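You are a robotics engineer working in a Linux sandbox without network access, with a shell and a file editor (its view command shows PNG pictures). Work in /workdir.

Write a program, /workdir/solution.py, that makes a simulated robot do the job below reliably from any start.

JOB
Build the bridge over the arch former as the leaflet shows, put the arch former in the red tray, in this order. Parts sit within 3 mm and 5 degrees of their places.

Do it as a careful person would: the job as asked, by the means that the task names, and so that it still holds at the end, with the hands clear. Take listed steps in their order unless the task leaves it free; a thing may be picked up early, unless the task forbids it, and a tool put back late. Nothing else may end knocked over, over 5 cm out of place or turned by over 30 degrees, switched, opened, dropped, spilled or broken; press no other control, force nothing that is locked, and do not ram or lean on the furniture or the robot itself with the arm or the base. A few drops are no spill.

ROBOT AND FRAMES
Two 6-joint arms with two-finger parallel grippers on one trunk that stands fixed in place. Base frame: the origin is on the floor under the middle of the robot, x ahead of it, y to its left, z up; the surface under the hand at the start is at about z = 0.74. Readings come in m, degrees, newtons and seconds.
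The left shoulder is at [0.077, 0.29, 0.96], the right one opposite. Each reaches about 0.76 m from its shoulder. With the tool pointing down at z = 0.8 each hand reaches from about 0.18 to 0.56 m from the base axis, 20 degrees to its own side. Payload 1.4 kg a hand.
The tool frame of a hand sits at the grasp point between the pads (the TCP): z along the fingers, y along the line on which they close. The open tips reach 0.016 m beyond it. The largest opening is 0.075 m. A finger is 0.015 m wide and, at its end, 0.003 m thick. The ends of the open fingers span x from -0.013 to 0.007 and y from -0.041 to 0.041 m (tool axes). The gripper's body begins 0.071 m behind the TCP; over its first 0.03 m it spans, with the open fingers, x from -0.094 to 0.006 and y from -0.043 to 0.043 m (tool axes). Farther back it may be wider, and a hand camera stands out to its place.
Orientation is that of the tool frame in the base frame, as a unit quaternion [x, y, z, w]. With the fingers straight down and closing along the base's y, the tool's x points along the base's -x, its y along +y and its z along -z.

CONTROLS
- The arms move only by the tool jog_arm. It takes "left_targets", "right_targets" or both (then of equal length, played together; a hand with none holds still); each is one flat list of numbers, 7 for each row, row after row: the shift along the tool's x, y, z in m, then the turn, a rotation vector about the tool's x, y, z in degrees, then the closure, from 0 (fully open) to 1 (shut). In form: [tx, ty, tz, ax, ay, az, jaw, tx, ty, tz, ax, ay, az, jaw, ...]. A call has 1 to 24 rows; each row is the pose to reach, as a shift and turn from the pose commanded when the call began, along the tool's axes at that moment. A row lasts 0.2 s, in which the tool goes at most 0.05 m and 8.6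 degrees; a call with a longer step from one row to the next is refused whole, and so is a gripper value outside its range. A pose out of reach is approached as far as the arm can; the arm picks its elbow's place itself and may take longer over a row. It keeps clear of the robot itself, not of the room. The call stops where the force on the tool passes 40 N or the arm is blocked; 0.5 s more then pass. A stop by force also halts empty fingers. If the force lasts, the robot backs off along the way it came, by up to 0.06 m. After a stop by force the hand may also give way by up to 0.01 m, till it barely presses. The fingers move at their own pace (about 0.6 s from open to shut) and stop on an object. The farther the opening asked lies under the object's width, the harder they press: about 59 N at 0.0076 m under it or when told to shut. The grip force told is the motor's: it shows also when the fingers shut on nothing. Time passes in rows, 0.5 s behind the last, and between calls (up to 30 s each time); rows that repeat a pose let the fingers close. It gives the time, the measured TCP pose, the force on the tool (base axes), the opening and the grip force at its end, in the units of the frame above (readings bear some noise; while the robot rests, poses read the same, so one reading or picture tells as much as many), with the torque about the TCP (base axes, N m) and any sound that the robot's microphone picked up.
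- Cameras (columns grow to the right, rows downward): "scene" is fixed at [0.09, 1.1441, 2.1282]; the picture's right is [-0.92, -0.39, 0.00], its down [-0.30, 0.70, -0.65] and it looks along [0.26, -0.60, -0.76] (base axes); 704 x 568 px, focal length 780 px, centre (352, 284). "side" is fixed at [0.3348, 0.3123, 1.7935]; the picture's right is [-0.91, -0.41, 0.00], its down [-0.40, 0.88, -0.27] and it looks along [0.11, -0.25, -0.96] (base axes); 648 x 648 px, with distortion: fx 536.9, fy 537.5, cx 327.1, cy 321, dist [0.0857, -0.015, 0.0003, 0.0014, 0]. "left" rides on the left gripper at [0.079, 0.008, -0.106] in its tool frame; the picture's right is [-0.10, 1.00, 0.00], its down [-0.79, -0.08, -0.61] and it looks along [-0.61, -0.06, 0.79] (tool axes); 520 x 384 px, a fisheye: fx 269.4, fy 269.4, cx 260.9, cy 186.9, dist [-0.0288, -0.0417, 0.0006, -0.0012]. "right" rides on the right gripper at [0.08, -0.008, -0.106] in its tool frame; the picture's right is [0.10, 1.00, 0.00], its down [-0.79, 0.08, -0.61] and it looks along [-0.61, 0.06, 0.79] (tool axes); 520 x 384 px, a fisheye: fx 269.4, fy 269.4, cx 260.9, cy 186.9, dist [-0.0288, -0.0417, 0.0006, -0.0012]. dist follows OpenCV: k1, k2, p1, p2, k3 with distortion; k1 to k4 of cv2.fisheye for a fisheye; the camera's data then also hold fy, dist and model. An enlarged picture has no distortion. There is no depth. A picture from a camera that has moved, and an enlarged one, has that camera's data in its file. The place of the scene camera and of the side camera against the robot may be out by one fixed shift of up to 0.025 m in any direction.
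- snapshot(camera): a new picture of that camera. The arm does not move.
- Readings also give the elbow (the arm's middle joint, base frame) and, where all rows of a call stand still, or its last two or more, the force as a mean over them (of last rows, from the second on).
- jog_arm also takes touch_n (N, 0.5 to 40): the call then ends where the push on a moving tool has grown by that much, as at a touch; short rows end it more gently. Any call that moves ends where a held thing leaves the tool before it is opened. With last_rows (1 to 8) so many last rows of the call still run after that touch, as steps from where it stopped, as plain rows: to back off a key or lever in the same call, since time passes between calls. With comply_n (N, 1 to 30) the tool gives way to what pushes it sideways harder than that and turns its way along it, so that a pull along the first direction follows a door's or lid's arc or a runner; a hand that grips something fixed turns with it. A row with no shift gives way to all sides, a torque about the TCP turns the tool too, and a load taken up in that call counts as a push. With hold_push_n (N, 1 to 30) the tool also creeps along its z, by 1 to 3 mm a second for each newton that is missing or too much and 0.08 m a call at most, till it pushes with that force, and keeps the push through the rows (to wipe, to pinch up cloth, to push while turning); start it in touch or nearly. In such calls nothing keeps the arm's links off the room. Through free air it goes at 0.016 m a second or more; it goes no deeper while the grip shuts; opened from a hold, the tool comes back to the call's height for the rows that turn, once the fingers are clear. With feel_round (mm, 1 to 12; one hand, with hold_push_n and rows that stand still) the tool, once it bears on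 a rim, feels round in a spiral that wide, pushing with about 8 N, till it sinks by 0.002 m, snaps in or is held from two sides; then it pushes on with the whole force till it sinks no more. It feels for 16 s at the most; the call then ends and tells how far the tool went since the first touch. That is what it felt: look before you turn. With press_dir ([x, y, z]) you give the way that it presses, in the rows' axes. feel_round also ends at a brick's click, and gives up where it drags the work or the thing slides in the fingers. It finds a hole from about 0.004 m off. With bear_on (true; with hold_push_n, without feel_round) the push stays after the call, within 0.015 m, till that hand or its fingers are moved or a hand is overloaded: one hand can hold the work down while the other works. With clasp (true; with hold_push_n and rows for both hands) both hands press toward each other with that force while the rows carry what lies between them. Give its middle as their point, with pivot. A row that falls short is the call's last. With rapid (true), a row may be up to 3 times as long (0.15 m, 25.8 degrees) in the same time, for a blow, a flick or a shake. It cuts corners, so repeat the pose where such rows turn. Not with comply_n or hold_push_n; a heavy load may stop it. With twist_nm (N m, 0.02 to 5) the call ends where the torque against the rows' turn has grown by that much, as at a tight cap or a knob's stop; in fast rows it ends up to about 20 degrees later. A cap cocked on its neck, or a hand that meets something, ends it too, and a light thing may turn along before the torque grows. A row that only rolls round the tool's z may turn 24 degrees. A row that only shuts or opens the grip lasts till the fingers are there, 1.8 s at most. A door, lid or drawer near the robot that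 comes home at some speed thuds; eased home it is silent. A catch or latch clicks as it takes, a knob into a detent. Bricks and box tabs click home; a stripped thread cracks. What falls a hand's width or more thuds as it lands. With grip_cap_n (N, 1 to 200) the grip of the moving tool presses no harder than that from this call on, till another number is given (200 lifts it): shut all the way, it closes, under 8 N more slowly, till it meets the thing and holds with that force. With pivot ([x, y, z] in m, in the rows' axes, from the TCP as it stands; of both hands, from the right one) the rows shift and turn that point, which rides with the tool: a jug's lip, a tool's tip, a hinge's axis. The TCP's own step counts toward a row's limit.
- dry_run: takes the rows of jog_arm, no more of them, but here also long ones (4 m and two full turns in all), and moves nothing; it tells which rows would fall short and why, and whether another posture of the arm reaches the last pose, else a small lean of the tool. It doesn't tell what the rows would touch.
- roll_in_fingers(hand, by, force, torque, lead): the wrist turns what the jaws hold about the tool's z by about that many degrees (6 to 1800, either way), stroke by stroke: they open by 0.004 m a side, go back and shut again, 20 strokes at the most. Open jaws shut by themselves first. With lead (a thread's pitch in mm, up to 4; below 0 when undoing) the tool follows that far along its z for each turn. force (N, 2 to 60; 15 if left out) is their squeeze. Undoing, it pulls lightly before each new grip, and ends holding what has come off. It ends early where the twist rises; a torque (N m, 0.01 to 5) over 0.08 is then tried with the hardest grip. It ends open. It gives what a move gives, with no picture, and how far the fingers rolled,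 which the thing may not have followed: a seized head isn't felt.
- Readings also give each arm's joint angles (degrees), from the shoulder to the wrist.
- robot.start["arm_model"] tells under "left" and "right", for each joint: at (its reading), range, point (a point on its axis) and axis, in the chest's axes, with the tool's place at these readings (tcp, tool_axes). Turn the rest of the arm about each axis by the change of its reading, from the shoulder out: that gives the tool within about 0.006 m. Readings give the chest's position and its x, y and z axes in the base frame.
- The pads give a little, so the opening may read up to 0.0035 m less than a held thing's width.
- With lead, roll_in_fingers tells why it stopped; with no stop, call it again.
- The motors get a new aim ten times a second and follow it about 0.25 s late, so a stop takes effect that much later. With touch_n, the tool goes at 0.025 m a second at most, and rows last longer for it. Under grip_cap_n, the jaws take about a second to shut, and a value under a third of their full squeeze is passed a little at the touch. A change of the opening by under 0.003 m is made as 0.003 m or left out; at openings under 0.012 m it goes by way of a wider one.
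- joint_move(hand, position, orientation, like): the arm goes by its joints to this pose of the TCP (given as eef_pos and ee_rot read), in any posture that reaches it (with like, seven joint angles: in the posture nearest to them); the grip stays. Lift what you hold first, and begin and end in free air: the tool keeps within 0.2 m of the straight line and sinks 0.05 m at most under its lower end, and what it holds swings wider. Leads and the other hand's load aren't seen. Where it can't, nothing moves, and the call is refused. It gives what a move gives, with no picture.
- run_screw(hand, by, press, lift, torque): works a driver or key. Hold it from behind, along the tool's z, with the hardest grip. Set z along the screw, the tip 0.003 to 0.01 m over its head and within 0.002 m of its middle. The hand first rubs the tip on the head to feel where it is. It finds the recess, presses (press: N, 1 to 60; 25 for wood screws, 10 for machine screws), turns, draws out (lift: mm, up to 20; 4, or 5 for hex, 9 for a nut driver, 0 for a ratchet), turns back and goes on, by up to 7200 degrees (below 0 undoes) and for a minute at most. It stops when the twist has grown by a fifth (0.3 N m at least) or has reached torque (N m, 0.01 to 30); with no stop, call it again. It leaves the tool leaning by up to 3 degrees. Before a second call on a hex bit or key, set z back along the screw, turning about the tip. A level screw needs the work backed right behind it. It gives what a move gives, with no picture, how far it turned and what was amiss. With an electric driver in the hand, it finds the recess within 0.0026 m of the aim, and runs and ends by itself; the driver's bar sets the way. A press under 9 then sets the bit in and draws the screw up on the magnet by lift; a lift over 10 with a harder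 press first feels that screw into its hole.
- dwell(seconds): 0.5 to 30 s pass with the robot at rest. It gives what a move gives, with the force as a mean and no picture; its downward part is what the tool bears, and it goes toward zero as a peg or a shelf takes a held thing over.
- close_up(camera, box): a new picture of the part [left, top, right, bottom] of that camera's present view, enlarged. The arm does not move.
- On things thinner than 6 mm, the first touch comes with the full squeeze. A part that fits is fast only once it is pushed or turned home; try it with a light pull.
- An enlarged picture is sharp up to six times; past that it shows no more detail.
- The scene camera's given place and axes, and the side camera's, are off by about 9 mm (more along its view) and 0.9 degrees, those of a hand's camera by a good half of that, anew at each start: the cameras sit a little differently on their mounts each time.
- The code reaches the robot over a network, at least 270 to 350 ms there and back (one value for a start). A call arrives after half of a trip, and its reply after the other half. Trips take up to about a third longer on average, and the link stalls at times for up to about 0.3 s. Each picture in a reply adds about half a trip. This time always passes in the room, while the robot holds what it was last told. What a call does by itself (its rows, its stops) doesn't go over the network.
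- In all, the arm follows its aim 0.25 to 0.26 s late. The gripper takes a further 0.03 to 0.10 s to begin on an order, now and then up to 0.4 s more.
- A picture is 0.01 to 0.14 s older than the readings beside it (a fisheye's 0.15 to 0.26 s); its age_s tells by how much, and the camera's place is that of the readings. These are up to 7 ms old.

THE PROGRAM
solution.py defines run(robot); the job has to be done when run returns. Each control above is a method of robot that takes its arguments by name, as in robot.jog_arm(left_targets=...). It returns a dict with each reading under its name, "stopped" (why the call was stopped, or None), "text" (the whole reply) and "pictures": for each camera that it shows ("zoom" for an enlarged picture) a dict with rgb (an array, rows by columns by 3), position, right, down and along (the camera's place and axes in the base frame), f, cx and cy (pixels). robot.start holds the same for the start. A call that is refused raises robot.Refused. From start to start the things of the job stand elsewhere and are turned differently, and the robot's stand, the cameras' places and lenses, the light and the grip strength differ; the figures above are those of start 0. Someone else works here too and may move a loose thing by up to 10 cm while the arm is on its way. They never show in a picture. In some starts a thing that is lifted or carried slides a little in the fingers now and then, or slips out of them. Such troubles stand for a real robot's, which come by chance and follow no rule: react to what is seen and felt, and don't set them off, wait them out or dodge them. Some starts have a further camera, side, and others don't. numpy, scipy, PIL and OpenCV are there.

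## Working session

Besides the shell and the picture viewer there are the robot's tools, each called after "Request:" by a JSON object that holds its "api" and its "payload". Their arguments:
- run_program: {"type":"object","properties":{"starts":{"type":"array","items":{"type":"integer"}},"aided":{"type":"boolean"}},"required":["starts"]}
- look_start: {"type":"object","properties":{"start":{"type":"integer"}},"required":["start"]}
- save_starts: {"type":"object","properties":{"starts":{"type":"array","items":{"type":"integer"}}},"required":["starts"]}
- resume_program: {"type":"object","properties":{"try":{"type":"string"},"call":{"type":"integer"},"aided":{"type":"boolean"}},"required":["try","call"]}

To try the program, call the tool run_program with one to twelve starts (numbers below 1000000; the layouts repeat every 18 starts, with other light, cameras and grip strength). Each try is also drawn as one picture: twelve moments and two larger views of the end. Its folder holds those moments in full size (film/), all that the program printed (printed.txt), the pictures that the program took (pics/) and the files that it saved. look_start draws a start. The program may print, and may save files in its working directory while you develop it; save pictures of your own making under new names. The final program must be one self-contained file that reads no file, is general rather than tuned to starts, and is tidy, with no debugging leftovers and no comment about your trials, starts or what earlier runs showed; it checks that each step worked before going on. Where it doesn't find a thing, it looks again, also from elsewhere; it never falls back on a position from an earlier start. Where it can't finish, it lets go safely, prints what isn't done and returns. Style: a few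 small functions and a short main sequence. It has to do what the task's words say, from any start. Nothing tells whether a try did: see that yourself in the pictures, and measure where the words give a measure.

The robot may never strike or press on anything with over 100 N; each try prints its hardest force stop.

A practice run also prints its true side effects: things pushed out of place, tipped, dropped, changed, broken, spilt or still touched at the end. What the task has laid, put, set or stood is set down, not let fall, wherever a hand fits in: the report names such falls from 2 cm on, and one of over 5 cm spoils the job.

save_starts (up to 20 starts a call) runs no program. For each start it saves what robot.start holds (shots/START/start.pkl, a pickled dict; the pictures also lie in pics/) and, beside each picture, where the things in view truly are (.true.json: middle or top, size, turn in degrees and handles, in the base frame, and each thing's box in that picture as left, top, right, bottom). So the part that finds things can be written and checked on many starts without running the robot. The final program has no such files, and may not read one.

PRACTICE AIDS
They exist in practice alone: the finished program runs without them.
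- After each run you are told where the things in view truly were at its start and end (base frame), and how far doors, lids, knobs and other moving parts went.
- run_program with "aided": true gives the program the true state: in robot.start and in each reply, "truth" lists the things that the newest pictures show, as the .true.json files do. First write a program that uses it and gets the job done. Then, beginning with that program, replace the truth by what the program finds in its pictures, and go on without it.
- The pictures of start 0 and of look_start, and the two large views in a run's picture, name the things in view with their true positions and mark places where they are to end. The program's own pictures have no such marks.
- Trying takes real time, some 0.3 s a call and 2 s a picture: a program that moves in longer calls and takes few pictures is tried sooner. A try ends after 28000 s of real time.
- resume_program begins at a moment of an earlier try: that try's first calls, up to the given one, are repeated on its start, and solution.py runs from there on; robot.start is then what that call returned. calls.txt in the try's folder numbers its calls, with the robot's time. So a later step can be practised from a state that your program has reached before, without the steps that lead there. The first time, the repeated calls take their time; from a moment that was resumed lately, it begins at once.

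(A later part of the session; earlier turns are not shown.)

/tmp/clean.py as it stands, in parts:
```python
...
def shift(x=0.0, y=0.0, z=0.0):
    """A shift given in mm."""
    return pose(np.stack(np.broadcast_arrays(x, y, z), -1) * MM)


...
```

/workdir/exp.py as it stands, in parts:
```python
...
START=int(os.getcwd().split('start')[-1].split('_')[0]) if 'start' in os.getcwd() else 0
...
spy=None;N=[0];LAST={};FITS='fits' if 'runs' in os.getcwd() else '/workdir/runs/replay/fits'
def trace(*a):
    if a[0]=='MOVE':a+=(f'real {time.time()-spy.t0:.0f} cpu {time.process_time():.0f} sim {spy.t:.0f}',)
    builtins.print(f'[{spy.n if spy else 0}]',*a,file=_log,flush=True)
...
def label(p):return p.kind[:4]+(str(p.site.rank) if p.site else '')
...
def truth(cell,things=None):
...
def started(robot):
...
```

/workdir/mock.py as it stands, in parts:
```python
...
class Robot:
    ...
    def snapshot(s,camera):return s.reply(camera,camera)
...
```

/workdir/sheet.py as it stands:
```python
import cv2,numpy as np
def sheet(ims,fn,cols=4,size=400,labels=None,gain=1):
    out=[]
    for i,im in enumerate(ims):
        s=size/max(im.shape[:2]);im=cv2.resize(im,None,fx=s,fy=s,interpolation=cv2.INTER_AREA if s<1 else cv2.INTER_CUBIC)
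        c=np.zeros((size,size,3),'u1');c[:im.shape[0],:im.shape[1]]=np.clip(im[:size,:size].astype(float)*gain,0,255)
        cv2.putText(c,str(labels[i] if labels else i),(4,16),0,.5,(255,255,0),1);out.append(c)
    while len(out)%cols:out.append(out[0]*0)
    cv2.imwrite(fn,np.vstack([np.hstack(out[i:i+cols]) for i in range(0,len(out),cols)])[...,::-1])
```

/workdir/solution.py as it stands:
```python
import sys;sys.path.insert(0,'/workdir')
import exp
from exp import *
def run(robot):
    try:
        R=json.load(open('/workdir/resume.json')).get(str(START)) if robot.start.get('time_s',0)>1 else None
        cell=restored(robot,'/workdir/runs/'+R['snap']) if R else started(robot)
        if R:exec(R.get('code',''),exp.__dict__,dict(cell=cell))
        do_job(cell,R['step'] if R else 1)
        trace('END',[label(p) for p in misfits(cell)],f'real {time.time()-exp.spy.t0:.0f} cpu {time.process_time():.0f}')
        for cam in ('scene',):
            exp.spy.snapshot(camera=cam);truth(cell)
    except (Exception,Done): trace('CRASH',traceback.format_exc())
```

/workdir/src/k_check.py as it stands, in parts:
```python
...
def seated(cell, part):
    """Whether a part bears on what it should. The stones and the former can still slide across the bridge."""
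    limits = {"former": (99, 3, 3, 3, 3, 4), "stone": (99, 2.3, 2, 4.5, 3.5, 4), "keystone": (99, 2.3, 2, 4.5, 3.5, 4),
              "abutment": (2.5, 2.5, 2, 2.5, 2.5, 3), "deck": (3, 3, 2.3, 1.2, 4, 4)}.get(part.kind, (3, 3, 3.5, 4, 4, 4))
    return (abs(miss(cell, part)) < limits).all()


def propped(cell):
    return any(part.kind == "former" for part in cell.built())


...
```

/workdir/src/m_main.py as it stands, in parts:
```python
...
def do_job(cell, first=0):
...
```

```bash
cd /workdir && cat src/l_build.py src/m_main.py
```

```text
# ---------------------------------------------------------------- building

SEARCH = [(0, 0, 0), (0, 0, 0), (2, 0, 0), (-2, 0, 0), (0, 2, 0), (0, -2, 0), (0, 0, 0.9), (0, 0, -0.9)]     # x, y, yaw


def tilt_of(T):
    return np.degrees(np.arcsin(abs(T[2, 0])))


def way_in(site, goal):
    """The poses by which a part goes the last bit: the first is just clear of what it meets, the last is where it is let go."""
    kind, outward, tilt = site.kind, np.sign(site.T[1, 3]), tilt_of(goal)
    if kind == "abutment":       # the near inner corner dips into the pocket and slides up to its walls; the rest follows
        corner = apply(goal, np.array([-22 * outward, -32.7, 0]) * MM)
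        steep = pivoted(goal, corner, Y, min(0, tilt - 5))
        dipped = pivoted(steep, corner, X, 3.5 * outward)
        way = (2.2, 2.2, 10, dipped), (2.2, 2.2, 1.5, dipped), (-3, -3, 1.5, dipped), (-3, -2, 0.5, steep), (-1.5, -0.5, -1, goal)
        return [shift(x, y * outward, z) @ T for x, y, z, T in way]
    if "stone" in kind:          # a tipped stone kicks back as it falls flat, and the former will drag the crown a little
        slope = np.degrees(np.arccos(site.T[2, 2]))
        x, y = 0.8 - slope / 80 + min(tilt / (9 if slope > 27 else 6), 3), outward * (36 - slope) / 30
        return [shift(x, 0, 6 if outward else 8) @ goal, shift(x, y, 1) @ goal]
    if kind == "former":         # it must not come down on the stop strip
        return [shift(-1.5, 0, 8) @ goal, shift(-1, 0, 0) @ goal]
    return [shift(tilt / 12, 0, z) @ goal for z in (14 if kind == "lamp" else 12, -2)]      # a tipped deck's holes lean back


def proud_limit(kind, goal):
    """How many mm a part may seem to stand proud though it is home. A tipped deck that misses its pegs stays only a little higher."""
    return {"stone": np.inf, "keystone": np.inf, "deck": np.clip(5.8 - tilt_of(goal) / 4, 2.2, 3.5)}.get(kind, 3.5)


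def sight_load(cell, move, site, known=None):
    """Measures the held part in the fingers, and sights the bridge unless the deck hides it."""
    arm, part = move.arm, move.part
    check_grip(move)
    view = arm.look(np.vstack([part.body.corners, surroundings(cell, site)]), 20)
    seen = known if known is not None and part.kind == "deck" else sight_bridge(cell, arm, view)
    check_hold(cell, move, view, carried=known is None)
    if known is None:
        check_standing(cell, arm, view, seen)
    return seen


def choose_goal(cell, move, site):
    """The pose for letting go that suits best how the part sits in the fingers."""
    arm, (goals, costs) = move.arm, goals_for(site.kind, cell.place(site))
    room = np.array([arm.room(np.array(way_in(site, goal)) @ inv(arm.held)).min() for goal in goals])
    costs = np.where(apart(goals, move.goal)[1] < 30, costs + 10 * np.clip(1 - room, 0, None), np.inf)
    choice = cell.easiest([arm], goals @ inv(arm.held), costs, [move.width, move.opening], move.part, least=0.4)
    if not choice:
        raise Trouble(f"the {site.kind} sits too far askew in the fingers")
    trace("  goal", between(cell.place(site), goals[choice[1]]), room[choice[1]])
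    return goals[choice[1]]


def hover(cell, move, site, T, seen):
    """Brings the held part through free air to T, and sights it anew there."""
    arm = move.arm
    arm.move(seen @ T @ inv(arm.held), pace=6)
    if apart(arm.aim, arm.read)[0] > 3.5:
        raise Trouble(f"the {site.kind} met something on its way in")
    return sight_load(cell, move, site, seen)


def insert(cell, move, site, goal, seen):
    """Brings the held part home; where it stays proud, it is tried again a little to the side.

    If it stays equally proud on all sides, the height is more likely misjudged, so each try allows a little more.
    """
    arm, part, way = move.arm, move.part, way_in(site, goal)
    if part.kind == "keystone":  # it has to be right over the gap before it comes down between the stones
        seen = hover(cell, move, site, shift(z=24) @ way[0], seen)
        trace("high miss", between(seen @ shift(z=24) @ way[0], part.T))
    for count, (x, y, yaw) in enumerate(SEARCH):
        seen = hover(cell, move, site, way[0], seen)
        trace("hover miss", between(seen @ way[0], part.T))
        first, *rest = [moved(seen @ T, [x, y, 0, 0, 0, yaw]) @ inv(arm.held) for T in way]
        arm.settle(first)
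        for T in rest:
            arm.move(T, pace=2.5, touching=True)
            trace("  lag", between(arm.aim, arm.read))
        seen = sight_load(cell, move, site, seen)
        proud = (part.body.corners - part.shape.body.at(seen @ goal).corners)[:, 2].max() / MM
        trace("end miss", between(seen @ way[-1], part.T), round(proud, 1))
        astray = np.linalg.norm(between(seen @ way[-1], part.T)[:2])
        if astray < 6 and proud < proud_limit(part.kind, goal) + count / 4:
            break
        arm.move(shift(z=6) @ arm.tool, pace=4)
    else:
        raise Trouble(f"the {part.kind} does not go in")
    axes = np.array([part.kind in ("stone", "keystone", "former"), part.kind == "former", 0])
    off = between(part.T, seen @ way[-1])[:3] * axes
    if np.linalg.norm(off) > 0.5:
        arm.aim = arm.read
        arm.settle(moved(arm.tool, off), axes)


def build_in(cell, move, site):
    """Sets the held part in its place on the bridge and looks whether it sits there."""
    arm, part = move.arm, move.part
    beside = shift(-70, 0, 30) if part.kind == "deck" else shift(z=35)
    travel(cell, arm, beside @ move.goal @ inv(arm.held))
    seen = sight_load(cell, move, site)
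    try:
        insert(cell, move, site, choose_goal(cell, move, site), seen)
        let_go(arm, move.opening)
    finally:
        if not arm.part:         # set down, or slipped out above its place
            part.site, part.T = site, cell.place(site)
    check_work(cell, arm, part)


def carry_out(cell, move, site=None):
    """Takes the move's part up, and builds it in at the site or lays it down."""
    trace("MOVE", describe(move))
    move.arm.failed.append(move.tool)
    if reach_round(cell, move):
        take_hold(move)
        move.arm.move(shift(z=30) @ move.arm.tool, pace=6)
        check_grip(move)
        if move.last and site is not None:
            build_in(cell, move, site)
        else:
            lay_down(cell, move)
    move.arm.failed.pop()


def turn_former(cell, former):
    """Turns the former by a push at the farther end of its arch: far back, with its handle away, no grasp gets at it."""
    shoulder = frames(np.copysign(1, former.middle[1]), AHEAD)[0][:3, 3]
    point = max(apply(former.T, box([20], (-52, 52), [24]) * MM), key=lambda end: np.linalg.norm(end - shoulder))
    leans, yaws = np.mgrid[45:81:5, -90:91:30].reshape(2, -1)
    tools = pose(point) @ turn(Y, -leans) @ turn(Z, yaws) @ DOWN @ shift(z=-16)
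    ready, end = (moved(tools, distance * former.T[:3, 0]) for distance in (15, -45))
    if choice := cell.easiest(cell.arms, ready, [arm.effort(end) for arm in cell.arms], 0, former):
        arm, index = choice
        trace("TURN", arm.name, leans[index], yaws[index])
        arm.opening = 0
        travel(cell, arm, shift(z=35) @ ready[index])
        for T in (ready[index], end[index], ready[index]):
            arm.move(T, pace=4, touching=True)


def fill(cell, site):
    """Does the next move towards having a part at the site; what lies loose there or on the bridge goes first, from the top."""
    kind = site.kind
    place = SHAPES[kind].body.at(cell.place(site))
    there = [part for part in cell.loose() if on_bridge(part) or part.body.gap(place) < 0]
    if len(there) > 1 or there and there[0].kind != kind:
        return carry_out(cell, plan_aside(cell, max(there, key=lambda part: part.middle[2])))
    if walled := [part for part in cell.loose() if walled_in(cell, part)]:
        return carry_out(cell, plan_aside(cell, walled[0]))
    parts = there or [part for part in cell.loose() if part.kind == kind]
    try:
        move = plan(cell, parts, *goals_for(kind, cell.place(site)))
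    except Trouble:
        if kind == "former" and parts[0].T[0, 0] < -0.7:
            turn_former(cell, parts[0])
        raise
    carry_out(cell, move, site)


def empty_sites(cell, sites):
    return [site for site in sites if site not in [part.site for part in cell.parts]]


def build(cell, sites):
    """Fills the sites in their order, and looks over the whole at the end."""
    inspected = False
    for _ in range(50):
        touch_up(cell)
        if missing(cell):
            survey(cell)
        keep(cell)
        if empty := empty_sites(cell, sites):
            fill(cell, empty[0])
        elif inspected:
            return
        else:
            inspect(cell)
            inspected = True
    raise Trouble("the building makes no headway")


# ---------------------------------------------------------------- taking the former away

DRAWN = 68.0                     # mm that the former is slid out from under the arch


def slide_former(cell, move, y):
    """Pulls the held former out in short steps. It brushes the stones unless it keeps the y at which it was seen at rest."""
    arm, former = move.arm, move.part
    lead = 2.2 * np.tanh((former.middle[1] / MM - 300 * arm.side) / 150)     # under the pull the arm yields towards its shoulder
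    for count in range(25):
        view = arm.look(surroundings(cell, former.site))
        seen = sight_bridge(cell, arm, view, without=[former], learn=False)
        check_hold(cell, move, view)
        off = between(seen @ cell.place(former.site), former.T)
        trace("DRAW", off, between(arm.aim, arm.read)[:3])
        truth(cell)
        if off[0] < 8 - DRAWN:
            return
        length = min(2 + count, 4) if off[0] > -42 else DRAWN + off[0]
        step = shift(-length, 0.5 * (y - off[1]) + lead * (count == 0))
        arm.move(step @ arm.true_pose(arm.aim, arm.errors), pace=4, touching=True)
    raise Trouble("the former does not come out")


def draw_out(cell):
    """Slides the former out by its handle, with a grip so light that it stays flat on the plate."""
    former = cell.of_kind("former")[0]
    keep(cell)
    if former.site is None:
        return
    if any(np.linalg.norm(miss(cell, part)[:3]) > 6 for part in cell.built() if "stone" in part.kind):
        raise Trouble("the arch would not stand without the former")
    planner = Planner(cell.arms, cell.fixed(without=former), cell.loose())
    move = planner.first_move([former], cell.place(former.site) @ shift([-DRAWN]), np.zeros(1), np.zeros((0, 4, 4)))
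    if not move or not reach_round(cell, move):
        raise Trouble("the fingers do not get round the former's handle")
    trace("MOVE", describe(move), move.grasp[:3, 3] / MM)
    arm, former.touch_ups = move.arm, former.touch_ups + 1
    seen = sight_bridge(cell, arm, arm.look(surroundings(cell, former.site)), without=[former])
    find_again(cell, arm, former)
    rest = between(seen @ cell.place(former.site), former.T)
    trace("REST", rest)
    arm.settle(move.tool, Y)
    take_hold(move, force=2 + 3 * former.touch_ups)
    try:
        slide_former(cell, move, rest[1])
    finally:
        let_go(arm, move.opening)
    former.site = None
    find_again(cell, arm, former)


def check_bridge(cell):
    """Makes sure that the bridge stands without the former."""
    inspect(cell)
    for part in cell.built():
        part.touch_ups = 0
    touch_up(cell)


def in_tray(cell):
    former, tray = cell.of_kind("former")[0], cell.of_kind("tray")[0]
    corners = apply(inv(tray.T), former.body.corners) / MM
    return (abs(corners[:, :2]) < [94, 79]).all() and corners[:, 2].min() < 10


def put_away(cell):
    """Lays the former in the tray, and looks from above whether it lies there."""
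    former, tray = cell.of_kind("former")[0], cell.of_kind("tray")[0]
    inside = turn(Z, np.arange(0, 360, 10)) @ shift(16, 0, 4)
    spare = (np.array([91, 76]) - abs(apply(inside, former.shape.body.corners)[..., :2]).max(1) / MM).min(1)
    for _ in range(8):
        keep(cell)
        if not in_tray(cell):
            carry_out(cell, plan(cell, [former], tray.T @ inside[spare > 4], 0.4 * np.clip(10 - spare[spare > 4], 0, None)))
            continue
        arm = cell.arms[0 if tray.middle[1] > 0 else 1]
        look_over(cell, arm, tray.middle / MM, 15, distance=280)
        for part in (tray, former):
            find_again(cell, arm, part)
        if in_tray(cell):
            return
    raise Trouble("the former does not get into the tray")


# ---------------------------------------------------------------- the job

def free_hands(cell):
    """Lifts both hands, lays down what they hold and opens them."""
    for arm in cell.arms:
        with contextlib.suppress(Trouble):
            arm.move(backed(arm.tool, 30), pace=6)
        if arm.part and arm.width > 2:
            put_aside(cell, arm)
        arm.part = None
        arm.grip(OPEN)


def get_bearings(cell):
    for arm in cell.arms:
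        calibrate(cell, arm)
    survey(cell)


def persevere(cell, step):
    """Does a step; after trouble it frees the hands, finds everything anew and goes on."""
    for attempt in range(8):
        try:
            if attempt:
                free_hands(cell)
            if attempt and step is not get_bearings:
                inspect(cell)
                survey(cell)
            return step(cell)
        except (Trouble, cell.robot.Refused) as trouble:
            trace("TROUBLE", trouble)
            print(f"Setback: {trouble}.")
            last = trouble
    raise Trouble(last)


STEPS = {
    "finding the parts": get_bearings,
    "building the arch": functools.partial(build, sites=ARCH),
    "setting piers, deck and lamp": functools.partial(build, sites=SITES),
    "drawing the former out": draw_out,
    "checking the bridge": check_bridge,
    "putting the former in the tray": put_away,
}


def do_job(cell, first=0):
    for done, step in list(enumerate(STEPS.values()))[first:]:
        try:
            trace("STEP", done)
            persevere(cell, step)
        except Trouble as trouble:
            print(f"Not done: {', '.join(list(STEPS)[done:])}. The trouble: {trouble}.")
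            break
    else:
        astray = [part for part in cell.built() if not seated(cell, part) or abs(miss(cell, part)[0]) > 3]
        wrong = [part.kind for part in astray + empty_sites(cell, SITES[1:])]
        print(f"Not in place: {', '.join(wrong)}." if wrong else "The bridge stands and the former lies in the tray.")
    with contextlib.suppress(Trouble, cell.robot.Refused):
        free_hands(cell)
        for arm in cell.arms:
            park(cell, arm)
```

```bash
cd /workdir && echo '{}' > resume.json && cat exp.py | head -80
```

```text
import glob as _g
for _f in sorted(_g.glob('/workdir/src/[a-z]_*.py')): exec(compile(open(_f).read(),_f,'exec'))
import pickle,time,json,os,sys,builtins,traceback
from sheet import sheet
from lib import layout,draw,KIND
np.set_printoptions(precision=2,suppress=True,linewidth=200)
PL={0:(585,50),1:(535,50),2:(535,-200),3:(535,50),4:(535,50),5:(635,0),6:(635,50),7:(635,50),8:(585,-50),9:(485,0),10:(535,0),11:(585,-50),12:(535,0),13:(585,-50),14:(585,-50),15:(585,50),16:(535,100),17:(535,0)}
START=int(os.getcwd().split('start')[-1].split('_')[0]) if 'start' in os.getcwd() else 0
_log=open('log.txt','w') if 'runs' in os.getcwd() else sys.stdout
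LIMIT=1100
class Done(BaseException):pass
def records(d):
    f=open(d+'/rec.pkl','rb')
    while True:
        try:yield pickle.load(f)
        except EOFError:return
class Replay:
    class Refused(Exception):pass
    def __init__(s,run,upto=10**9):
        global START
        s.d=_g.glob(f'/workdir/runs/{run}*')[0];s.it=records(s.d);s.start=next(s.it)[2];s.z=iter(sorted(_g.glob(s.d+'/pics/*zoom.png'),key=lambda f:int(os.path.basename(f).split('_')[0])));s.left=upto
        START=int(s.d.split('start')[-1])
    def __getattr__(s,n):
        def f(**k):
            s.left-=1;m,k0,r=next(s.it,(None,)*3);s.asked=(n,k)
            if m!=n or s.left<0:raise Done(f'{n} asked, {m} recorded')
            if 'zoom' in r['pictures']:r['pictures']['zoom']['rgb']=cv2.imread(next(s.z))[...,::-1]
            return r
        return f
class Spy:
    def __init__(s,robot):s.r=robot;s.start=robot.start;s.last=None;s.Refused=robot.Refused;s.n=0;s.t=0;s.truth=None;s.t0=time.time();s.rec=None if isinstance(robot,Replay) else open('rec.pkl','wb');s.keep('start',{},robot.start)
    def keep(s,n,k,r):
        if s.rec:pickle.dump((n,k,{**r,'pictures':{c:{a:b for a,b in p.items() if a!='rgb'} for c,p in r.get('pictures',{}).items()}}),s.rec);s.rec.flush()
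    def __getattr__(s,n):
        def f(**k):
            s.last=getattr(s.r,n)(**k);s.n+=1;s.keep(n,k,s.last);s.t=s.last.get('time_s',s.t)
            if s.last.get('pictures') and s.last.get('truth'):s.truth=s.last['truth']['things'] if isinstance(s.last['truth'],dict) else s.last['truth']
            if s.n>LIMIT:raise Done('too many calls')
            if s.last['stopped'] or 'out of reach' in s.last['text']:trace('STOP',[l for l in s.last['text'].split('\n') if not l.startswith(('left_','right_','chest'))])
            return s.last
        return f
spy=None;N=[0];LAST={};FITS='fits' if 'runs' in os.getcwd() else '/workdir/runs/replay/fits'
def trace(*a):
    if a[0]=='MOVE':a+=(f'real {time.time()-spy.t0:.0f} cpu {time.process_time():.0f} sim {spy.t:.0f}',)
    builtins.print(f'[{spy.n if spy else 0}]',*a,file=_log,flush=True)
def note(tag,part,fit):
    os.makedirs(FITS,exist_ok=True);N[0]+=1;LAST[N[0]]=fit;LAST.pop(N[0]-12,0)
    im=draw(fit.view,[(fit.shape,fit.T)],fit.blockers);cv2.putText(im,f'{N[0]} {tag} {part.kind} {fit.score:.2f}',(5,im.shape[0]-8),0,.7,(255,255,0),2)
    cv2.imwrite(f'{FITS}/{N[0]:03d}.jpg',im[...,::-1])
    trace(f'   #{N[0]}',tag,part.kind,f'{fit.score:.2f}',fit.count,between(fit.guess,fit.T))
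def label(p):return p.kind[:4]+(str(p.site.rank) if p.site else '')
def keep(cell):
    if 'runs' not in os.getcwd():return
    os.makedirs('snaps',exist_ok=True);P=cell.parts
    A=[{**{k:v for k,v in a.__dict__.items() if k not in('robot','part','lens')},'lens':{k:v for k,v in a.lens.items() if k!='rgb'}} for a in cell.arms]
    pickle.dump((A,cell.plate.T,[(p.kind,p.T,p.site and p.site.rank,p.touch_ups) for p in P]),open(f'snaps/{spy.n}.pkl','wb'))
def restored(robot,f):
    global spy
    A,P,parts=pickle.load(open(f,'rb'));c=Cell.__new__(Cell);c.robot=robot;c.arms=[];c.plate=Part('plate',P);c.parts=[]
    if robot:spy=Spy(robot);spy.n=int(os.path.basename(f)[:-4])
    for d in A:a=Arm.__new__(Arm);a.__dict__.update(d);a.robot=spy;a.part=None;c.arms.append(a)
    for k,T,r,n in parts:p=Part(k,T);p.site=None if r is None else SITES[r];p.touch_ups=n;c.parts.append(p)
    return c
BBOX={'former':(-32.3,0,30.3),'abutment':(0,0,23.8),'stone':(0,0,13.2),'keystone':(0,0,13.2),'pier':(0,0,32.2),'deck':(0,0,9.3),'lamp':(0,0,30.5)}
def truth(cell,things=None):
    things=things or spy.truth
    if not things:return
    P=shift(PL[START%18][0]-5,PL[START%18][1],756);o=[]
    for t in things:
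        if 'centre' not in t or KIND.get(t['name'],'tray')=='tray':continue
        k=KIND[t['name']];d,s=min(((np.array(t['centre'])*1000-apply(P@s.T,np.array(BBOX[k])*MM)*1000,s) for s in SITES if s.kind==k),key=lambda e:np.linalg.norm(e[0]))
        if np.linalg.norm(d)<30:o.append((s.rank,f"{k[0]}{s.rank}({d[0]:.0f},{d[1]:.1f},{d[2]:.1f} y{t['yaw']:.0f} t{t['tilt']:.0f})"))
    trace('TRUTH',*[x for _,x in sorted(o)])
def describe(m):
    T=m.goal@m.grasp
    return f"{m.arm.name} {m.part.kind} w{m.width:.0f} twist {m.twist} from {m.part.T[:2,3]*1000} to {m.goal[:3,3]*1000} last={m.last} tilt {np.degrees(np.arcsin(abs(m.goal[2,0]))):.0f} lean {'u' if T[2,0]>0 else 'd'}{np.degrees(np.arccos(-T[2,2])):.0f}"
def seeded(robot):
    global spy
    spy=Spy(robot);cell=Cell(spy)
    P=shift(*PL[START%18],756)@shift(-5)
```

```bash
cd /workdir && cat > main_inj.py <<'EOF'
import sys;sys.path.insert(0,'/workdir')
import exp
from exp import *
DECK={311:((-2.2,0,0.9),1),312:((-2.2,0,0.9),0),313:((-2.5,0,0),1),329:((-2.5,0,0),0),330:((-2,0,-0.9),1),331:((-1.5,0,0.5),0)}.get(START)
DX={312:{7:-3.2},329:{9:-3},331:{8:-2.2},296:{7:-2.5,8:-2.5,9:-2.5},297:{8:-3.8},298:{7:-4.5,9:-2},300:{9:-1.8,7:-3}}.get(START,{})
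def patch():
    o_insert,o_way,o_mis=exp.insert,exp.way_in,exp.misfits;state=[0]
    def insert(cell,move,site,goal,seen):
        if site.kind=='deck' and DECK and not state[0]:
            state[0]=1;S,pl=exp.SEARCH,exp.proud_limit
            exp.SEARCH=[DECK[0]]+S[1:];trace('INJECT deck',DECK)
            if DECK[1]:exp.proud_limit=lambda k,g:99
            try:return o_insert(cell,move,site,goal,seen)
            finally:exp.SEARCH,exp.proud_limit=S,pl
        return o_insert(cell,move,site,goal,seen)
    def way_in(site,goal):return [shift(DX.get(site.rank,0))@T for T in o_way(site,goal)]
    def misfits(cell):return [p for p in o_mis(cell) if not(propped(cell) and p.site.rank in DX and seated(cell,p))]
    exp.insert,exp.way_in,exp.misfits=insert,way_in,misfits
def run(robot):
    try:
        patch()
        cell=started(robot)
        do_job(cell,1)
        trace('END',[label(p) for p in misfits(cell)],f'real {time.time()-exp.spy.t0:.0f} cpu {time.process_time():.0f}')
        for cam in ('scene',):
            exp.spy.snapshot(camera=cam);truth(cell)
    except (Exception,Done): trace('CRASH',traceback.format_exc())
EOF
sed -n 80,140p exp.py; python3 - <<'EOF'
import exp
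print([(s.rank,s.kind) for s in exp.CROWN])
EOF
cp main_inj.py solution.py
```

```text
    P=shift(*PL[START%18],756)@shift(-5)
    for a in cell.arms:park(cell,a)
    for a in cell.arms:
        for w in(75,45):
            a.grip(w);sh=finger_outline(a.width)
            v=a.look(apply(a.tool,box((-40,6),(-45,45),(-25,16))*MM));v.T=a.mount
            f=Fit(sh,np.eye(4),v,(np.sqrt(a.covariance[15,15])+.3,.5));a.learn_mount(f);trace('finger',round(f.score,2),a.errors[15:])
        a.grip(75)
        for i,(dx,dy,z,lean,yaw,roll) in enumerate([(-130,0,180,15,0,0),(-110,30,160,25,-40,0),(-70,-20,150,20,-60,30),(-110,0,150,40,-20,-15),(-80,60,160,20,70,10)]):
            for back in range(0,200,10):
                T=P@shift(dx-back,dy*a.side,z)@turn(X,-a.side*roll)@turn(Y,-lean)@turn(Z,-a.side*yaw)@DOWN
                if a.room(T)>8:break
            a.follow([a.joints(T)])
            v=a.look(apply(P,box((-95,45),(-150,150),[0])*MM))
            f=Fit(SHAPES['plate'],P,v,(20,4) if i==0 else (6,1.5),a.blockers());trace('plate',round(f.score,2),f.count,between(P,f.T))
            if f.score>.5:a.learn_landmark(P,f)
        trace(a.errors);park(cell,a)
    cell.plate=Part('plate',P);cell.parts=[Part(k,T) for k,T,_ in layout(START)]
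    return cell
def started(robot):
    global spy
    spy=Spy(robot);cell=Cell(spy)
    persevere(cell,get_bearings)
    b=np.mean([a.errors[:3] for a in cell.arms],0);b[2]=0;L=layout(START);o=[]
    for p in cell.parts:
        d,g=min((apart(T@S,moved(p.T,-b)) for k,T,_ in L if k==p.kind for S in symmetries(k)),key=lambda e:e[0]+e[1]);o.append(f'{p.kind[:4]} {d:.0f}/{g:.0f}')
    trace('SURVEY plate',(cell.plate.T[:2,3]/MM-b[:2]).round(),'trim',*[a.trim(a.errors).round() for a in cell.arms],*o)
    pickle.dump(([a.errors for a in cell.arms],cell.plate.T,[(p.kind,p.T) for p in cell.parts]),open(f'/workdir/cells/{START%18}.pkl','wb'))
    return cell
[(7, 'stone'), (8, 'stone'), (9, 'keystone')]
```

Request:
{"api": "run_program", "payload": {"starts": [311,312,313,329,330,296,297,298], "aided": true}}

```text
start 311: the simulator could not run this start; take another

start 312: the program ran to its end; ended at 1795 s after 663 calls; force stops 0; side effects: none; picture: runs/043_start312/film.png
truly, at the start (base frame, m): abutment block middle [0.37, -0.19, 0.764], turned 85.0 degrees; abutment block middle [0.471, -0.2, 0.764], turned 140.0 degrees; arch stone middle [0.421, 0.291, 0.753], turned 106.0 degrees; arch stone middle [0.521, 0.45, 0.753], turned 93.0 degrees; arch stone middle [0.39, 0.219, 0.753], turned -32.0 degrees; arch stone middle [0.445, 0.526, 0.753], turned 87.0 degrees; arch stone middle [0.446, 0.382, 0.753], turned 6.0 degrees; arch stone middle [0.641, 0.311, 0.753], turned -11.0 degrees; keystone middle [0.572, 0.279, 0.753], turned -105.0 degrees; bridge pier middle [0.485, -0.097, 0.772], turned 22.0 degrees; bridge pier middle [0.699, -0.036, 0.772], turned 95.0 degrees; road deck middle [0.472, 0.09, 0.749],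 turned -85.0 degrees; model lamp post middle [0.43, -0.345, 0.77], turned 14.0 degrees; arch former middle [0.616, 0.145, 0.786], turned -13.0 degrees; red tray top [0.64, -0.285, 0.744], turned -90.0 degrees; red tray middle [0.64, -0.285, 0.752], turned -90.0 degrees
truly, at the end (base frame, m): abutment block middle [0.63, -0.05, 0.774], turned -90.0 degrees; abutment block middle [0.63, 0.15, 0.774], turned 90.0 degrees; arch stone middle [0.63, 0.12, 0.794], turned -90.0 degrees; arch stone middle [0.63, -0.001, 0.814], turned 90.0 degrees; arch stone middle [0.774, 0.028, 0.753], turned -110.0 degrees; arch stone middle [0.63, 0.1, 0.813], turned 90.0 degrees; arch stone middle [0.629, -0.02, 0.795], turned 90.0 degrees; arch stone middle [0.63, 0.023, 0.826], turned -90.0 degrees; keystone middle [0.664, 0.255, 0.753], turned -105.0 degrees; bridge pier middle [0.485, -0.097, 0.772], turned 22.0 degrees; bridge pier middle [0.398, -0.097, 0.772], turned 105.0 degrees; road deck middle [0.472, 0.09, 0.749], turned -85.0 degrees; model lamp post middle [0.43, -0.345, 0.77], turned 14.0 degrees; arch former middle [0.595, 0.049, 0.786], turned -90.0 degrees; red tray top [0.64, -0.285, 0.744], turned -90.0 degrees
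Setback: the abutment is not where it was seen.
Setback: the fingers did not close flat on the stone.
Setback: no grasp takes the stone there.
Setback: no grasp takes the stone there.
Setback: no grasp takes the stone there.
Setback: no grasp takes the stone there.
Setback: no grasp takes the stone there.
Setback: no grasp takes the stone there.
Not done: building the arch, setting piers, deck and lamp, drawing the former out, checking the bridge, putting the former in the tray. The trouble: no grasp takes the stone there.

start 313: the program ran to its end; ended at 1718 s after 640 calls; force stops 0; side effects: none; picture: runs/043_start313/film.png
truly, at the start (base frame, m): abutment block middle [0.419, -0.24, 0.764], turned -28.0 degrees; abutment block middle [0.442, -0.428, 0.764], turned -101.0 degrees; arch stone middle [0.472, 0.078, 0.753], turned -134.0 degrees; arch stone middle [0.56, 0.332, 0.753], turned 8.0 degrees; arch stone middle [0.476, 0.281, 0.753], turned -178.0 degrees; arch stone middle [0.398, 0.254, 0.753], turned -20.0 degrees; arch stone middle [0.395, 0.506, 0.753], turned 45.0 degrees; arch stone middle [0.501, 0.5, 0.753], turned -61.0 degrees; keystone middle [0.486, 0.354, 0.753], turned 121.0 degrees; bridge pier middle [0.476, -0.057, 0.772], turned 58.0 degrees; bridge pier middle [0.366, -0.32, 0.772], turned -164.0 degrees; road deck middle [0.396, 0.059, 0.749], turned -88.0 degrees; model lamp post middle [0.357, -0.132, 0.77], turned 30.0 degrees; arch former middle [0.689, -0.116, 0.784], turned 88.0 degrees; red tray top [0.599, -0.341, 0.744], turned 10.0 degrees; red tray middle [0.599, -0.341, 0.752], turned 10.0 degrees
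truly, at the end (base frame, m): abutment block middle [0.63, -0.05, 0.774], turned -90.0 degrees; abutment block middle [0.63, 0.15, 0.774], turned 90.0 degrees; arch stone middle [0.631, -0.02, 0.795], turned 90.0 degrees; arch stone middle [0.63, 0.121, 0.795], turned 90.0 degrees; arch stone middle [0.631, 0.077, 0.825], turned 90.0 degrees; arch stone middle [0.63, -0.001, 0.813], turned 90.0 degrees; arch stone middle [0.63, 0.101, 0.813], turned 90.0 degrees; arch stone middle [0.63, 0.023, 0.825], turned -90.0 degrees; keystone middle [0.63, 0.05, 0.83], turned 90.0 degrees; bridge pier middle [0.63, 0.167, 0.822], turned 90.0 degrees; bridge pier middle [0.629, -0.067, 0.822], turned -90.0 degrees; road deck middle [0.629, 0.05, 0.854], turned -90.0 degrees; model lamp post middle [0.63, 0.05, 0.884], turned 100.0 degrees; arch former middle [0.584, -0.345, 0.774], turned -80.0 degrees; red tray top [0.599, -0.341, 0.744], turned 10.0 degrees; red tray middle [0.599, -0.341, 0.752], turned 10.0 degrees
Setback: the fingers met something on their way to the former.
The bridge stands and the former lies in the tray.

start 329: the program ran to its end; ended at 2065 s after 840 calls; force stops 0; side effects: none; picture: runs/043_start329/film.png
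truly, at the start (base frame, m): abutment block middle [0.422, -0.468, 0.764], turned 63.0 degrees; abutment block middle [0.471, -0.243, 0.764], turned 75.0 degrees; arch stone middle [0.533, 0.367, 0.753], turned -164.0 degrees; arch stone middle [0.4, 0.419, 0.753], turned -8.0 degrees; arch stone middle [0.616, 0.326, 0.753], turned 81.0 degrees; arch stone middle [0.472, 0.179, 0.753], turned 16.0 degrees; arch stone middle [0.462, 0.016, 0.753], turned -3.0 degrees; arch stone middle [0.492, 0.253, 0.753], turned -128.0 degrees; keystone middle [0.632, 0.261, 0.753], turned 64.0 degrees; bridge pier middle [0.494, -0.165, 0.772], turned -155.0 degrees; bridge pier middle [0.452, -0.382, 0.772], turned -173.0 degrees; road deck middle [0.394, -0.009, 0.749], turned -86.0 degrees; model lamp post middle [0.456, -0.089, 0.77], turned 35.0 degrees; arch former middle [0.675, -0.164, 0.784], turned -168.0 degrees; red tray top [0.64, -0.335, 0.744], turned -90.0 degrees; red tray middle [0.64, -0.335, 0.752], turned -90.0 degrees
truly, at the end (base frame, m): abutment block middle [0.63, 0.1, 0.774], turned 90.0 degrees; abutment block middle [0.63, -0.1, 0.774], turned -90.0 degrees; arch stone middle [0.631, -0.026, 0.825], turned 90.0 degrees; arch stone middle [0.629, 0.071, 0.795], turned 90.0 degrees; arch stone middle [0.631, 0.027, 0.825], turned 90.0 degrees; arch stone middle [0.631, -0.051, 0.813], turned 90.0 degrees; arch stone middle [0.63, -0.071, 0.795], turned -90.0 degrees; arch stone middle [0.628, 0.051, 0.814], turned 90.0 degrees; keystone middle [0.628, 0.0, 0.83], turned 90.0 degrees; bridge pier middle [0.63, 0.117, 0.822], turned -90.0 degrees; bridge pier middle [0.63, -0.117, 0.822], turned -90.0 degrees; road deck middle [0.629, 0.0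, 0.854], turned -90.0 degrees; model lamp post middle [0.629, 0.0, 0.884], turned 16.0 degrees; arch former middle [0.627, -0.327, 0.774], turned -120.0 degrees; red tray top [0.64, -0.335, 0.744], turned -90.0 degrees
Setback: the abutment is not where it was seen.
The bridge stands and the former lies in the tray.

start 330: the program ran to its end; ended at 1929 s after 804 calls; force stops 0; side effects: none; picture: runs/043_start330/film.png
truly, at the start (base frame, m): abutment block middle [0.37, -0.19, 0.764], turned 85.0 degrees; abutment block middle [0.471, -0.2, 0.764], turned 140.0 degrees; arch stone middle [0.421, 0.291, 0.753], turned 106.0 degrees; arch stone middle [0.521, 0.45, 0.753], turned 93.0 degrees; arch stone middle [0.39, 0.219, 0.753], turned -32.0 degrees; arch stone middle [0.445, 0.526, 0.753], turned 87.0 degrees; arch stone middle [0.446, 0.382, 0.753], turned 6.0 degrees; arch stone middle [0.641, 0.311, 0.753], turned -11.0 degrees; keystone middle [0.572, 0.279, 0.753], turned -105.0 degrees; bridge pier middle [0.485, -0.097, 0.772], turned 22.0 degrees; bridge pier middle [0.699, -0.036, 0.772], turned 95.0 degrees; road deck middle [0.472, 0.09, 0.749], turned -85.0 degrees; model lamp post middle [0.43, -0.345, 0.77], turned 14.0 degrees; arch former middle [0.616, 0.145, 0.786], turned -13.0 degrees; red tray top [0.64, -0.285, 0.744], turned -90.0 degrees; red tray middle [0.64, -0.285, 0.752], turned -90.0 degrees
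truly, at the end (base frame, m): abutment block middle [0.63, 0.15, 0.774], turned 90.0 degrees; abutment block middle [0.63, -0.05, 0.774], turned -90.0 degrees; arch stone middle [0.632, 0.12, 0.795], turned -90.0 degrees; arch stone middle [0.63, -0.022, 0.795], turned -90.0 degrees; arch stone middle [0.629, 0.1, 0.813], turned 90.0 degrees; arch stone middle [0.63, 0.023, 0.825], turned -90.0 degrees; arch stone middle [0.628, -0.002, 0.814], turned -90.0 degrees; arch stone middle [0.628, 0.076, 0.825], turned -90.0 degrees; keystone middle [0.629, 0.049, 0.829], turned 90.0 degrees; bridge pier middle [0.631, 0.167, 0.822], turned 90.0 degrees; bridge pier middle [0.63, -0.067, 0.822], turned 91.0 degrees; road deck middle [0.63, 0.049, 0.854], turned -90.0 degrees; model lamp post middle [0.63, 0.049, 0.884], turned 130.0 degrees; arch former middle [0.628, -0.291, 0.774], turned -59.0 degrees; red tray top [0.64, -0.285, 0.744], turned -90.0 degrees
Setback: the left arm did not get there: stopped in row 4 (left hand): the held thing left the tool; the commanded pose is now the measured one.
The bridge stands and the former lies in the tray.

start 296: the simulator could not run this start; take another

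start 297: the program ran to its end; ended at 1516 s after 647 calls; force stops 0; side effects: none; picture: runs/043_start297/film.png
truly, at the start (base frame, m): abutment block middle [0.303, -0.242, 0.764], turned -97.0 degrees; abutment block middle [0.233, -0.34, 0.764], turned 91.0 degrees; arch stone middle [0.336, 0.262, 0.753], turned 43.0 degrees; arch stone middle [0.242, 0.194, 0.753], turned 124.0 degrees; arch stone middle [0.367, 0.349, 0.753], turned -161.0 degrees; arch stone middle [0.309, 0.143, 0.753], turned -103.0 degrees; arch stone middle [0.533, 0.435, 0.753], turned -112.0 degrees; arch stone middle [0.434, 0.467, 0.753], turned 76.0 degrees; keystone middle [0.525, 0.272, 0.753], turned 0.0 degrees; bridge pier middle [0.32, -0.446, 0.772], turned 53.0 degrees; bridge pier middle [0.364, -0.321, 0.772], turned -45.0 degrees; road deck middle [0.291, -0.043, 0.749], turned -66.0 degrees; model lamp post middle [0.331, -0.375, 0.77], turned -164.0 degrees; arch former middle [0.53, 0.099, 0.786], turned 41.0 degrees; red tray top [0.49, -0.335, 0.744], turned -90.0 degrees; red tray middle [0.49, -0.335, 0.752], turned -90.0 degrees
truly, at the end (base frame, m): abutment block middle [0.48, -0.1, 0.774], turned -90.0 degrees; abutment block middle [0.48, 0.1, 0.774], turned 90.0 degrees; arch stone middle [0.479, 0.052, 0.814], turned -90.0 degrees; arch stone middle [0.478, 0.027, 0.825], turned 90.0 degrees; arch stone middle [0.48, 0.072, 0.796], turned -90.0 degrees; arch stone middle [0.48, -0.07, 0.795], turned 90.0 degrees; arch stone middle [0.48, -0.051, 0.813], turned 89.0 degrees; arch stone middle [0.479, -0.026, 0.825], turned -91.0 degrees; keystone middle [0.48, 0.001, 0.829], turned -90.0 degrees; bridge pier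 middle [0.48, -0.117, 0.822], turned 90.0 degrees; bridge pier middle [0.48, 0.117, 0.822], turned -90.0 degrees; road deck middle [0.481, 0.001, 0.854], turned -90.0 degrees; model lamp post middle [0.481, 0.0, 0.884], turned -56.0 degrees; arch former middle [0.476, -0.329, 0.774], turned -120.0 degrees; red tray top [0.49, -0.335, 0.744], turned -90.0 degrees; red tray middle [0.49, -0.335, 0.752], turned -90.0 degrees
The bridge stands and the former lies in the tray.

start 298: the program ran to its end; ended at 1784 s after 727 calls; force stops 0; side effects: none; picture: runs/043_start298/film.png
truly, at the start (base frame, m): abutment block middle [0.307, -0.256, 0.764], turned -8.0 degrees; abutment block middle [0.296, -0.382, 0.764], turned 113.0 degrees; arch stone middle [0.481, 0.377, 0.753], turned -151.0 degrees; arch stone middle [0.442, 0.224, 0.753], turned -96.0 degrees; arch stone middle [0.395, 0.307, 0.753], turned -134.0 degrees; arch stone middle [0.55, 0.328, 0.753], turned 134.0 degrees; arch stone middle [0.294, 0.216, 0.753], turned -8.0 degrees; arch stone middle [0.313, 0.439, 0.753], turned 175.0 degrees; keystone middle [0.449, 0.499, 0.753], turned 101.0 degrees; bridge pier middle [0.64, -0.172, 0.772], turned -14.0 degrees; bridge pier middle [0.404, -0.193, 0.772], turned 135.0 degrees; road deck middle [0.365, 0.016, 0.749], turned -108.0 degrees; model lamp post middle [0.373, -0.439, 0.77], turned 52.0 degrees; arch former middle [0.596, 0.11, 0.783], turned -74.0 degrees; red tray top [0.54, -0.335, 0.744], turned -90.0 degrees; red tray middle [0.54, -0.335, 0.752], turned -90.0 degrees
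truly, at the end (base frame, m): abutment block middle [0.53, -0.1, 0.774], turned -90.0 degrees; abutment block middle [0.53, 0.1, 0.774], turned 90.0 degrees; arch stone middle [0.528, -0.026, 0.825], turned 90.0 degrees; arch stone middle [0.53, -0.07, 0.795], turned 90.0 degrees; arch stone middle [0.529, 0.072, 0.796], turned -90.0 degrees; arch stone middle [0.528, 0.027, 0.825], turned 91.0 degrees; arch stone middle [0.53, -0.051, 0.813], turned 90.0 degrees; arch stone middle [0.528, 0.052, 0.813], turned 90.0 degrees; keystone middle [0.528, 0.001, 0.83], turned -89.0 degrees; bridge pier middle [0.53, -0.117, 0.822], turned 90.0 degrees; bridge pier middle [0.53, 0.118, 0.822], turned 90.0 degrees; road deck middle [0.531, 0.0, 0.854], turned -90.0 degrees; model lamp post middle [0.531, -0.001, 0.884], turned 131.0 degrees; arch former middle [0.527, -0.328, 0.774], turned -120.0 degrees; red tray top [0.54, -0.335, 0.744], turned -90.0 degrees; red tray middle [0.54, -0.335, 0.752], turned -90.0 degrees
Setback: the stone is not where it was seen.
The bridge stands and the former lies in the tray.
```

```bash
cd /workdir && ls runs | tail -8 && grep -n -E 'MOVE|TROUBLE|STOP|STEP|LOST|REPICK|PUSH' runs/043_start312/log.txt | cut -c1-230 | tail -32
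```

```text
043_start297
043_start298
043_start311
043_start312
043_start313
043_start329
043_start330
replay
42:[62] STEP 1
43:[62] MOVE right pier w26 twist 0 from [697.6  -27.72] to [396.87 -93.34 740.  ] last=False tilt 0 lean d54 real 263 cpu 33 sim 132
49:[74] MOVE left former w40 twist 0 from [625.05 184.02] to [548.87 366.66 740.  ] last=False tilt 0 lean d24 real 327 cpu 36 sim 186
54:[87] MOVE left former w22 twist 0 from [548.87 366.66] to [628.87  54.66 756.  ] last=True tilt 0 lean d30 real 381 cpu 39 sim 223
79:[109] MOVE left abutment w44 twist 0 from [ 366.79 -193.  ] to [628.6  154.16 753.44] last=True tilt 9 lean d43 real 457 cpu 44 sim 269
84:[115] MOVE left abutment w44 twist 0 from [ 470.39 -192.34] to [628.6  154.16 753.44] last=True tilt 9 lean d43 real 478 cpu 47 sim 282
86:[117] MOVE left abutment w44 twist 0 from [ 466.02 -198.13] to [628.6  154.16 753.44] last=True tilt 9 lean d43 real 488 cpu 50 sim 288
116:[144] MOVE right abutment w39 twist 0 from [ 354.89 -186.93] to [ 489.94 -296.27  772.7 ] last=False tilt 0 lean d48 real 581 cpu 58 sim 343
118:[148] TROUBLE the abutment is not where it was seen
160:[183] MOVE right abutment w44 twist 0 from [ 368.24 -191.51] to [ 492.87 -365.34  740.  ] last=False tilt 0 lean d0 real 731 cpu 86 sim 450
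166:[198] MOVE right abutment w44 twist 0 from [ 492.87 -365.34] to [628.6  -44.84 753.44] last=True tilt 9 lean d55 real 815 cpu 92 sim 506
191:[220] MOVE left stone w44 twist 0 from [445.67 387.61] to [376.87  14.66 740.  ] last=False tilt 0 lean d0 real 904 cpu 96 sim 558
196:[234] MOVE right stone w44 twist 0 from [376.87  14.66] to [628.53  -4.56 790.25] last=True tilt 10 lean d66 real 1560 cpu 153 sim 598
220:[256] MOVE left stone w44 twist 0 from [420.91 296.39] to [628.39 113.88 791.  ] last=True tilt 12 lean u38 real 1694 cpu 158 sim 660
246:[281] MOVE left stone w44 twist 0 from [386.25 220.73] to [372.87  50.66 740.  ] last=False tilt 0 lean d0 real 1828 cpu 164 sim 722
248:[284] MOVE left stone w44 twist 0 from [521.05 455.77] to [372.87  54.66 740.  ] last=False tilt 0 lean d0 real 1843 cpu 165 sim 733
257:[299] MOVE right stone w44 twist 0 from [372.87  54.66] to [628.39  11.63 807.19] last=True tilt 12 lean d61 real 1924 cpu 170 sim 776
281:[322] MOVE left stone w44 twist 0 from [445.57 535.81] to [628.21  97.68 807.94] last=True tilt 14 lean u28 real 2029 cpu 176 sim 838
309:[347] MOVE left stone w44 twist 0 from [639.72 316.65] to [627.79  32.04 819.82] last=True tilt 18 lean d40 real 2137 cpu 182 sim 899
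351:[376] MOVE left stone w44 twist 0 from [393.65 226.56] to [628.21  77.28 818.34] last=True tilt 14 lean d44 real 2265 cpu 191 sim 967
393:[406] PUSH ston8 [-0.01 -2.04  1.52 -0.26 -2.29 -5.6 ] [-0.   -0.31 -0.95] left 40 0 -60 2.5
434:[431] PUSH ston8 [-0.01 -1.97  1.41 -0.17 -2.07 -5.48] [-0.   -0.31 -0.95] left 40 0 -60 2.5
462:[450] REPICK ['ston8']
463:[450] MOVE left stone w44 twist -18 from [628.03  76.22] to [627.79  77.28 819.82] last=True tilt 18 lean u22 real 2542 cpu 216 sim 1134
467:[459] TROUBLE the fingers did not close flat on the stone
500:[488] TROUBLE no grasp takes the stone there
564:[531] PUSH ston6 [2.57 0.   0.   0.   0.   0.  ] [-1. -0. -0.] left 15 -15 90 4.0
575:[540] TROUBLE no grasp takes the stone there
609:[568] TROUBLE no grasp takes the stone there
654:[602] TROUBLE no grasp takes the stone there
689:[630] TROUBLE no grasp takes the stone there
723:[658] TROUBLE no grasp takes the stone there
```

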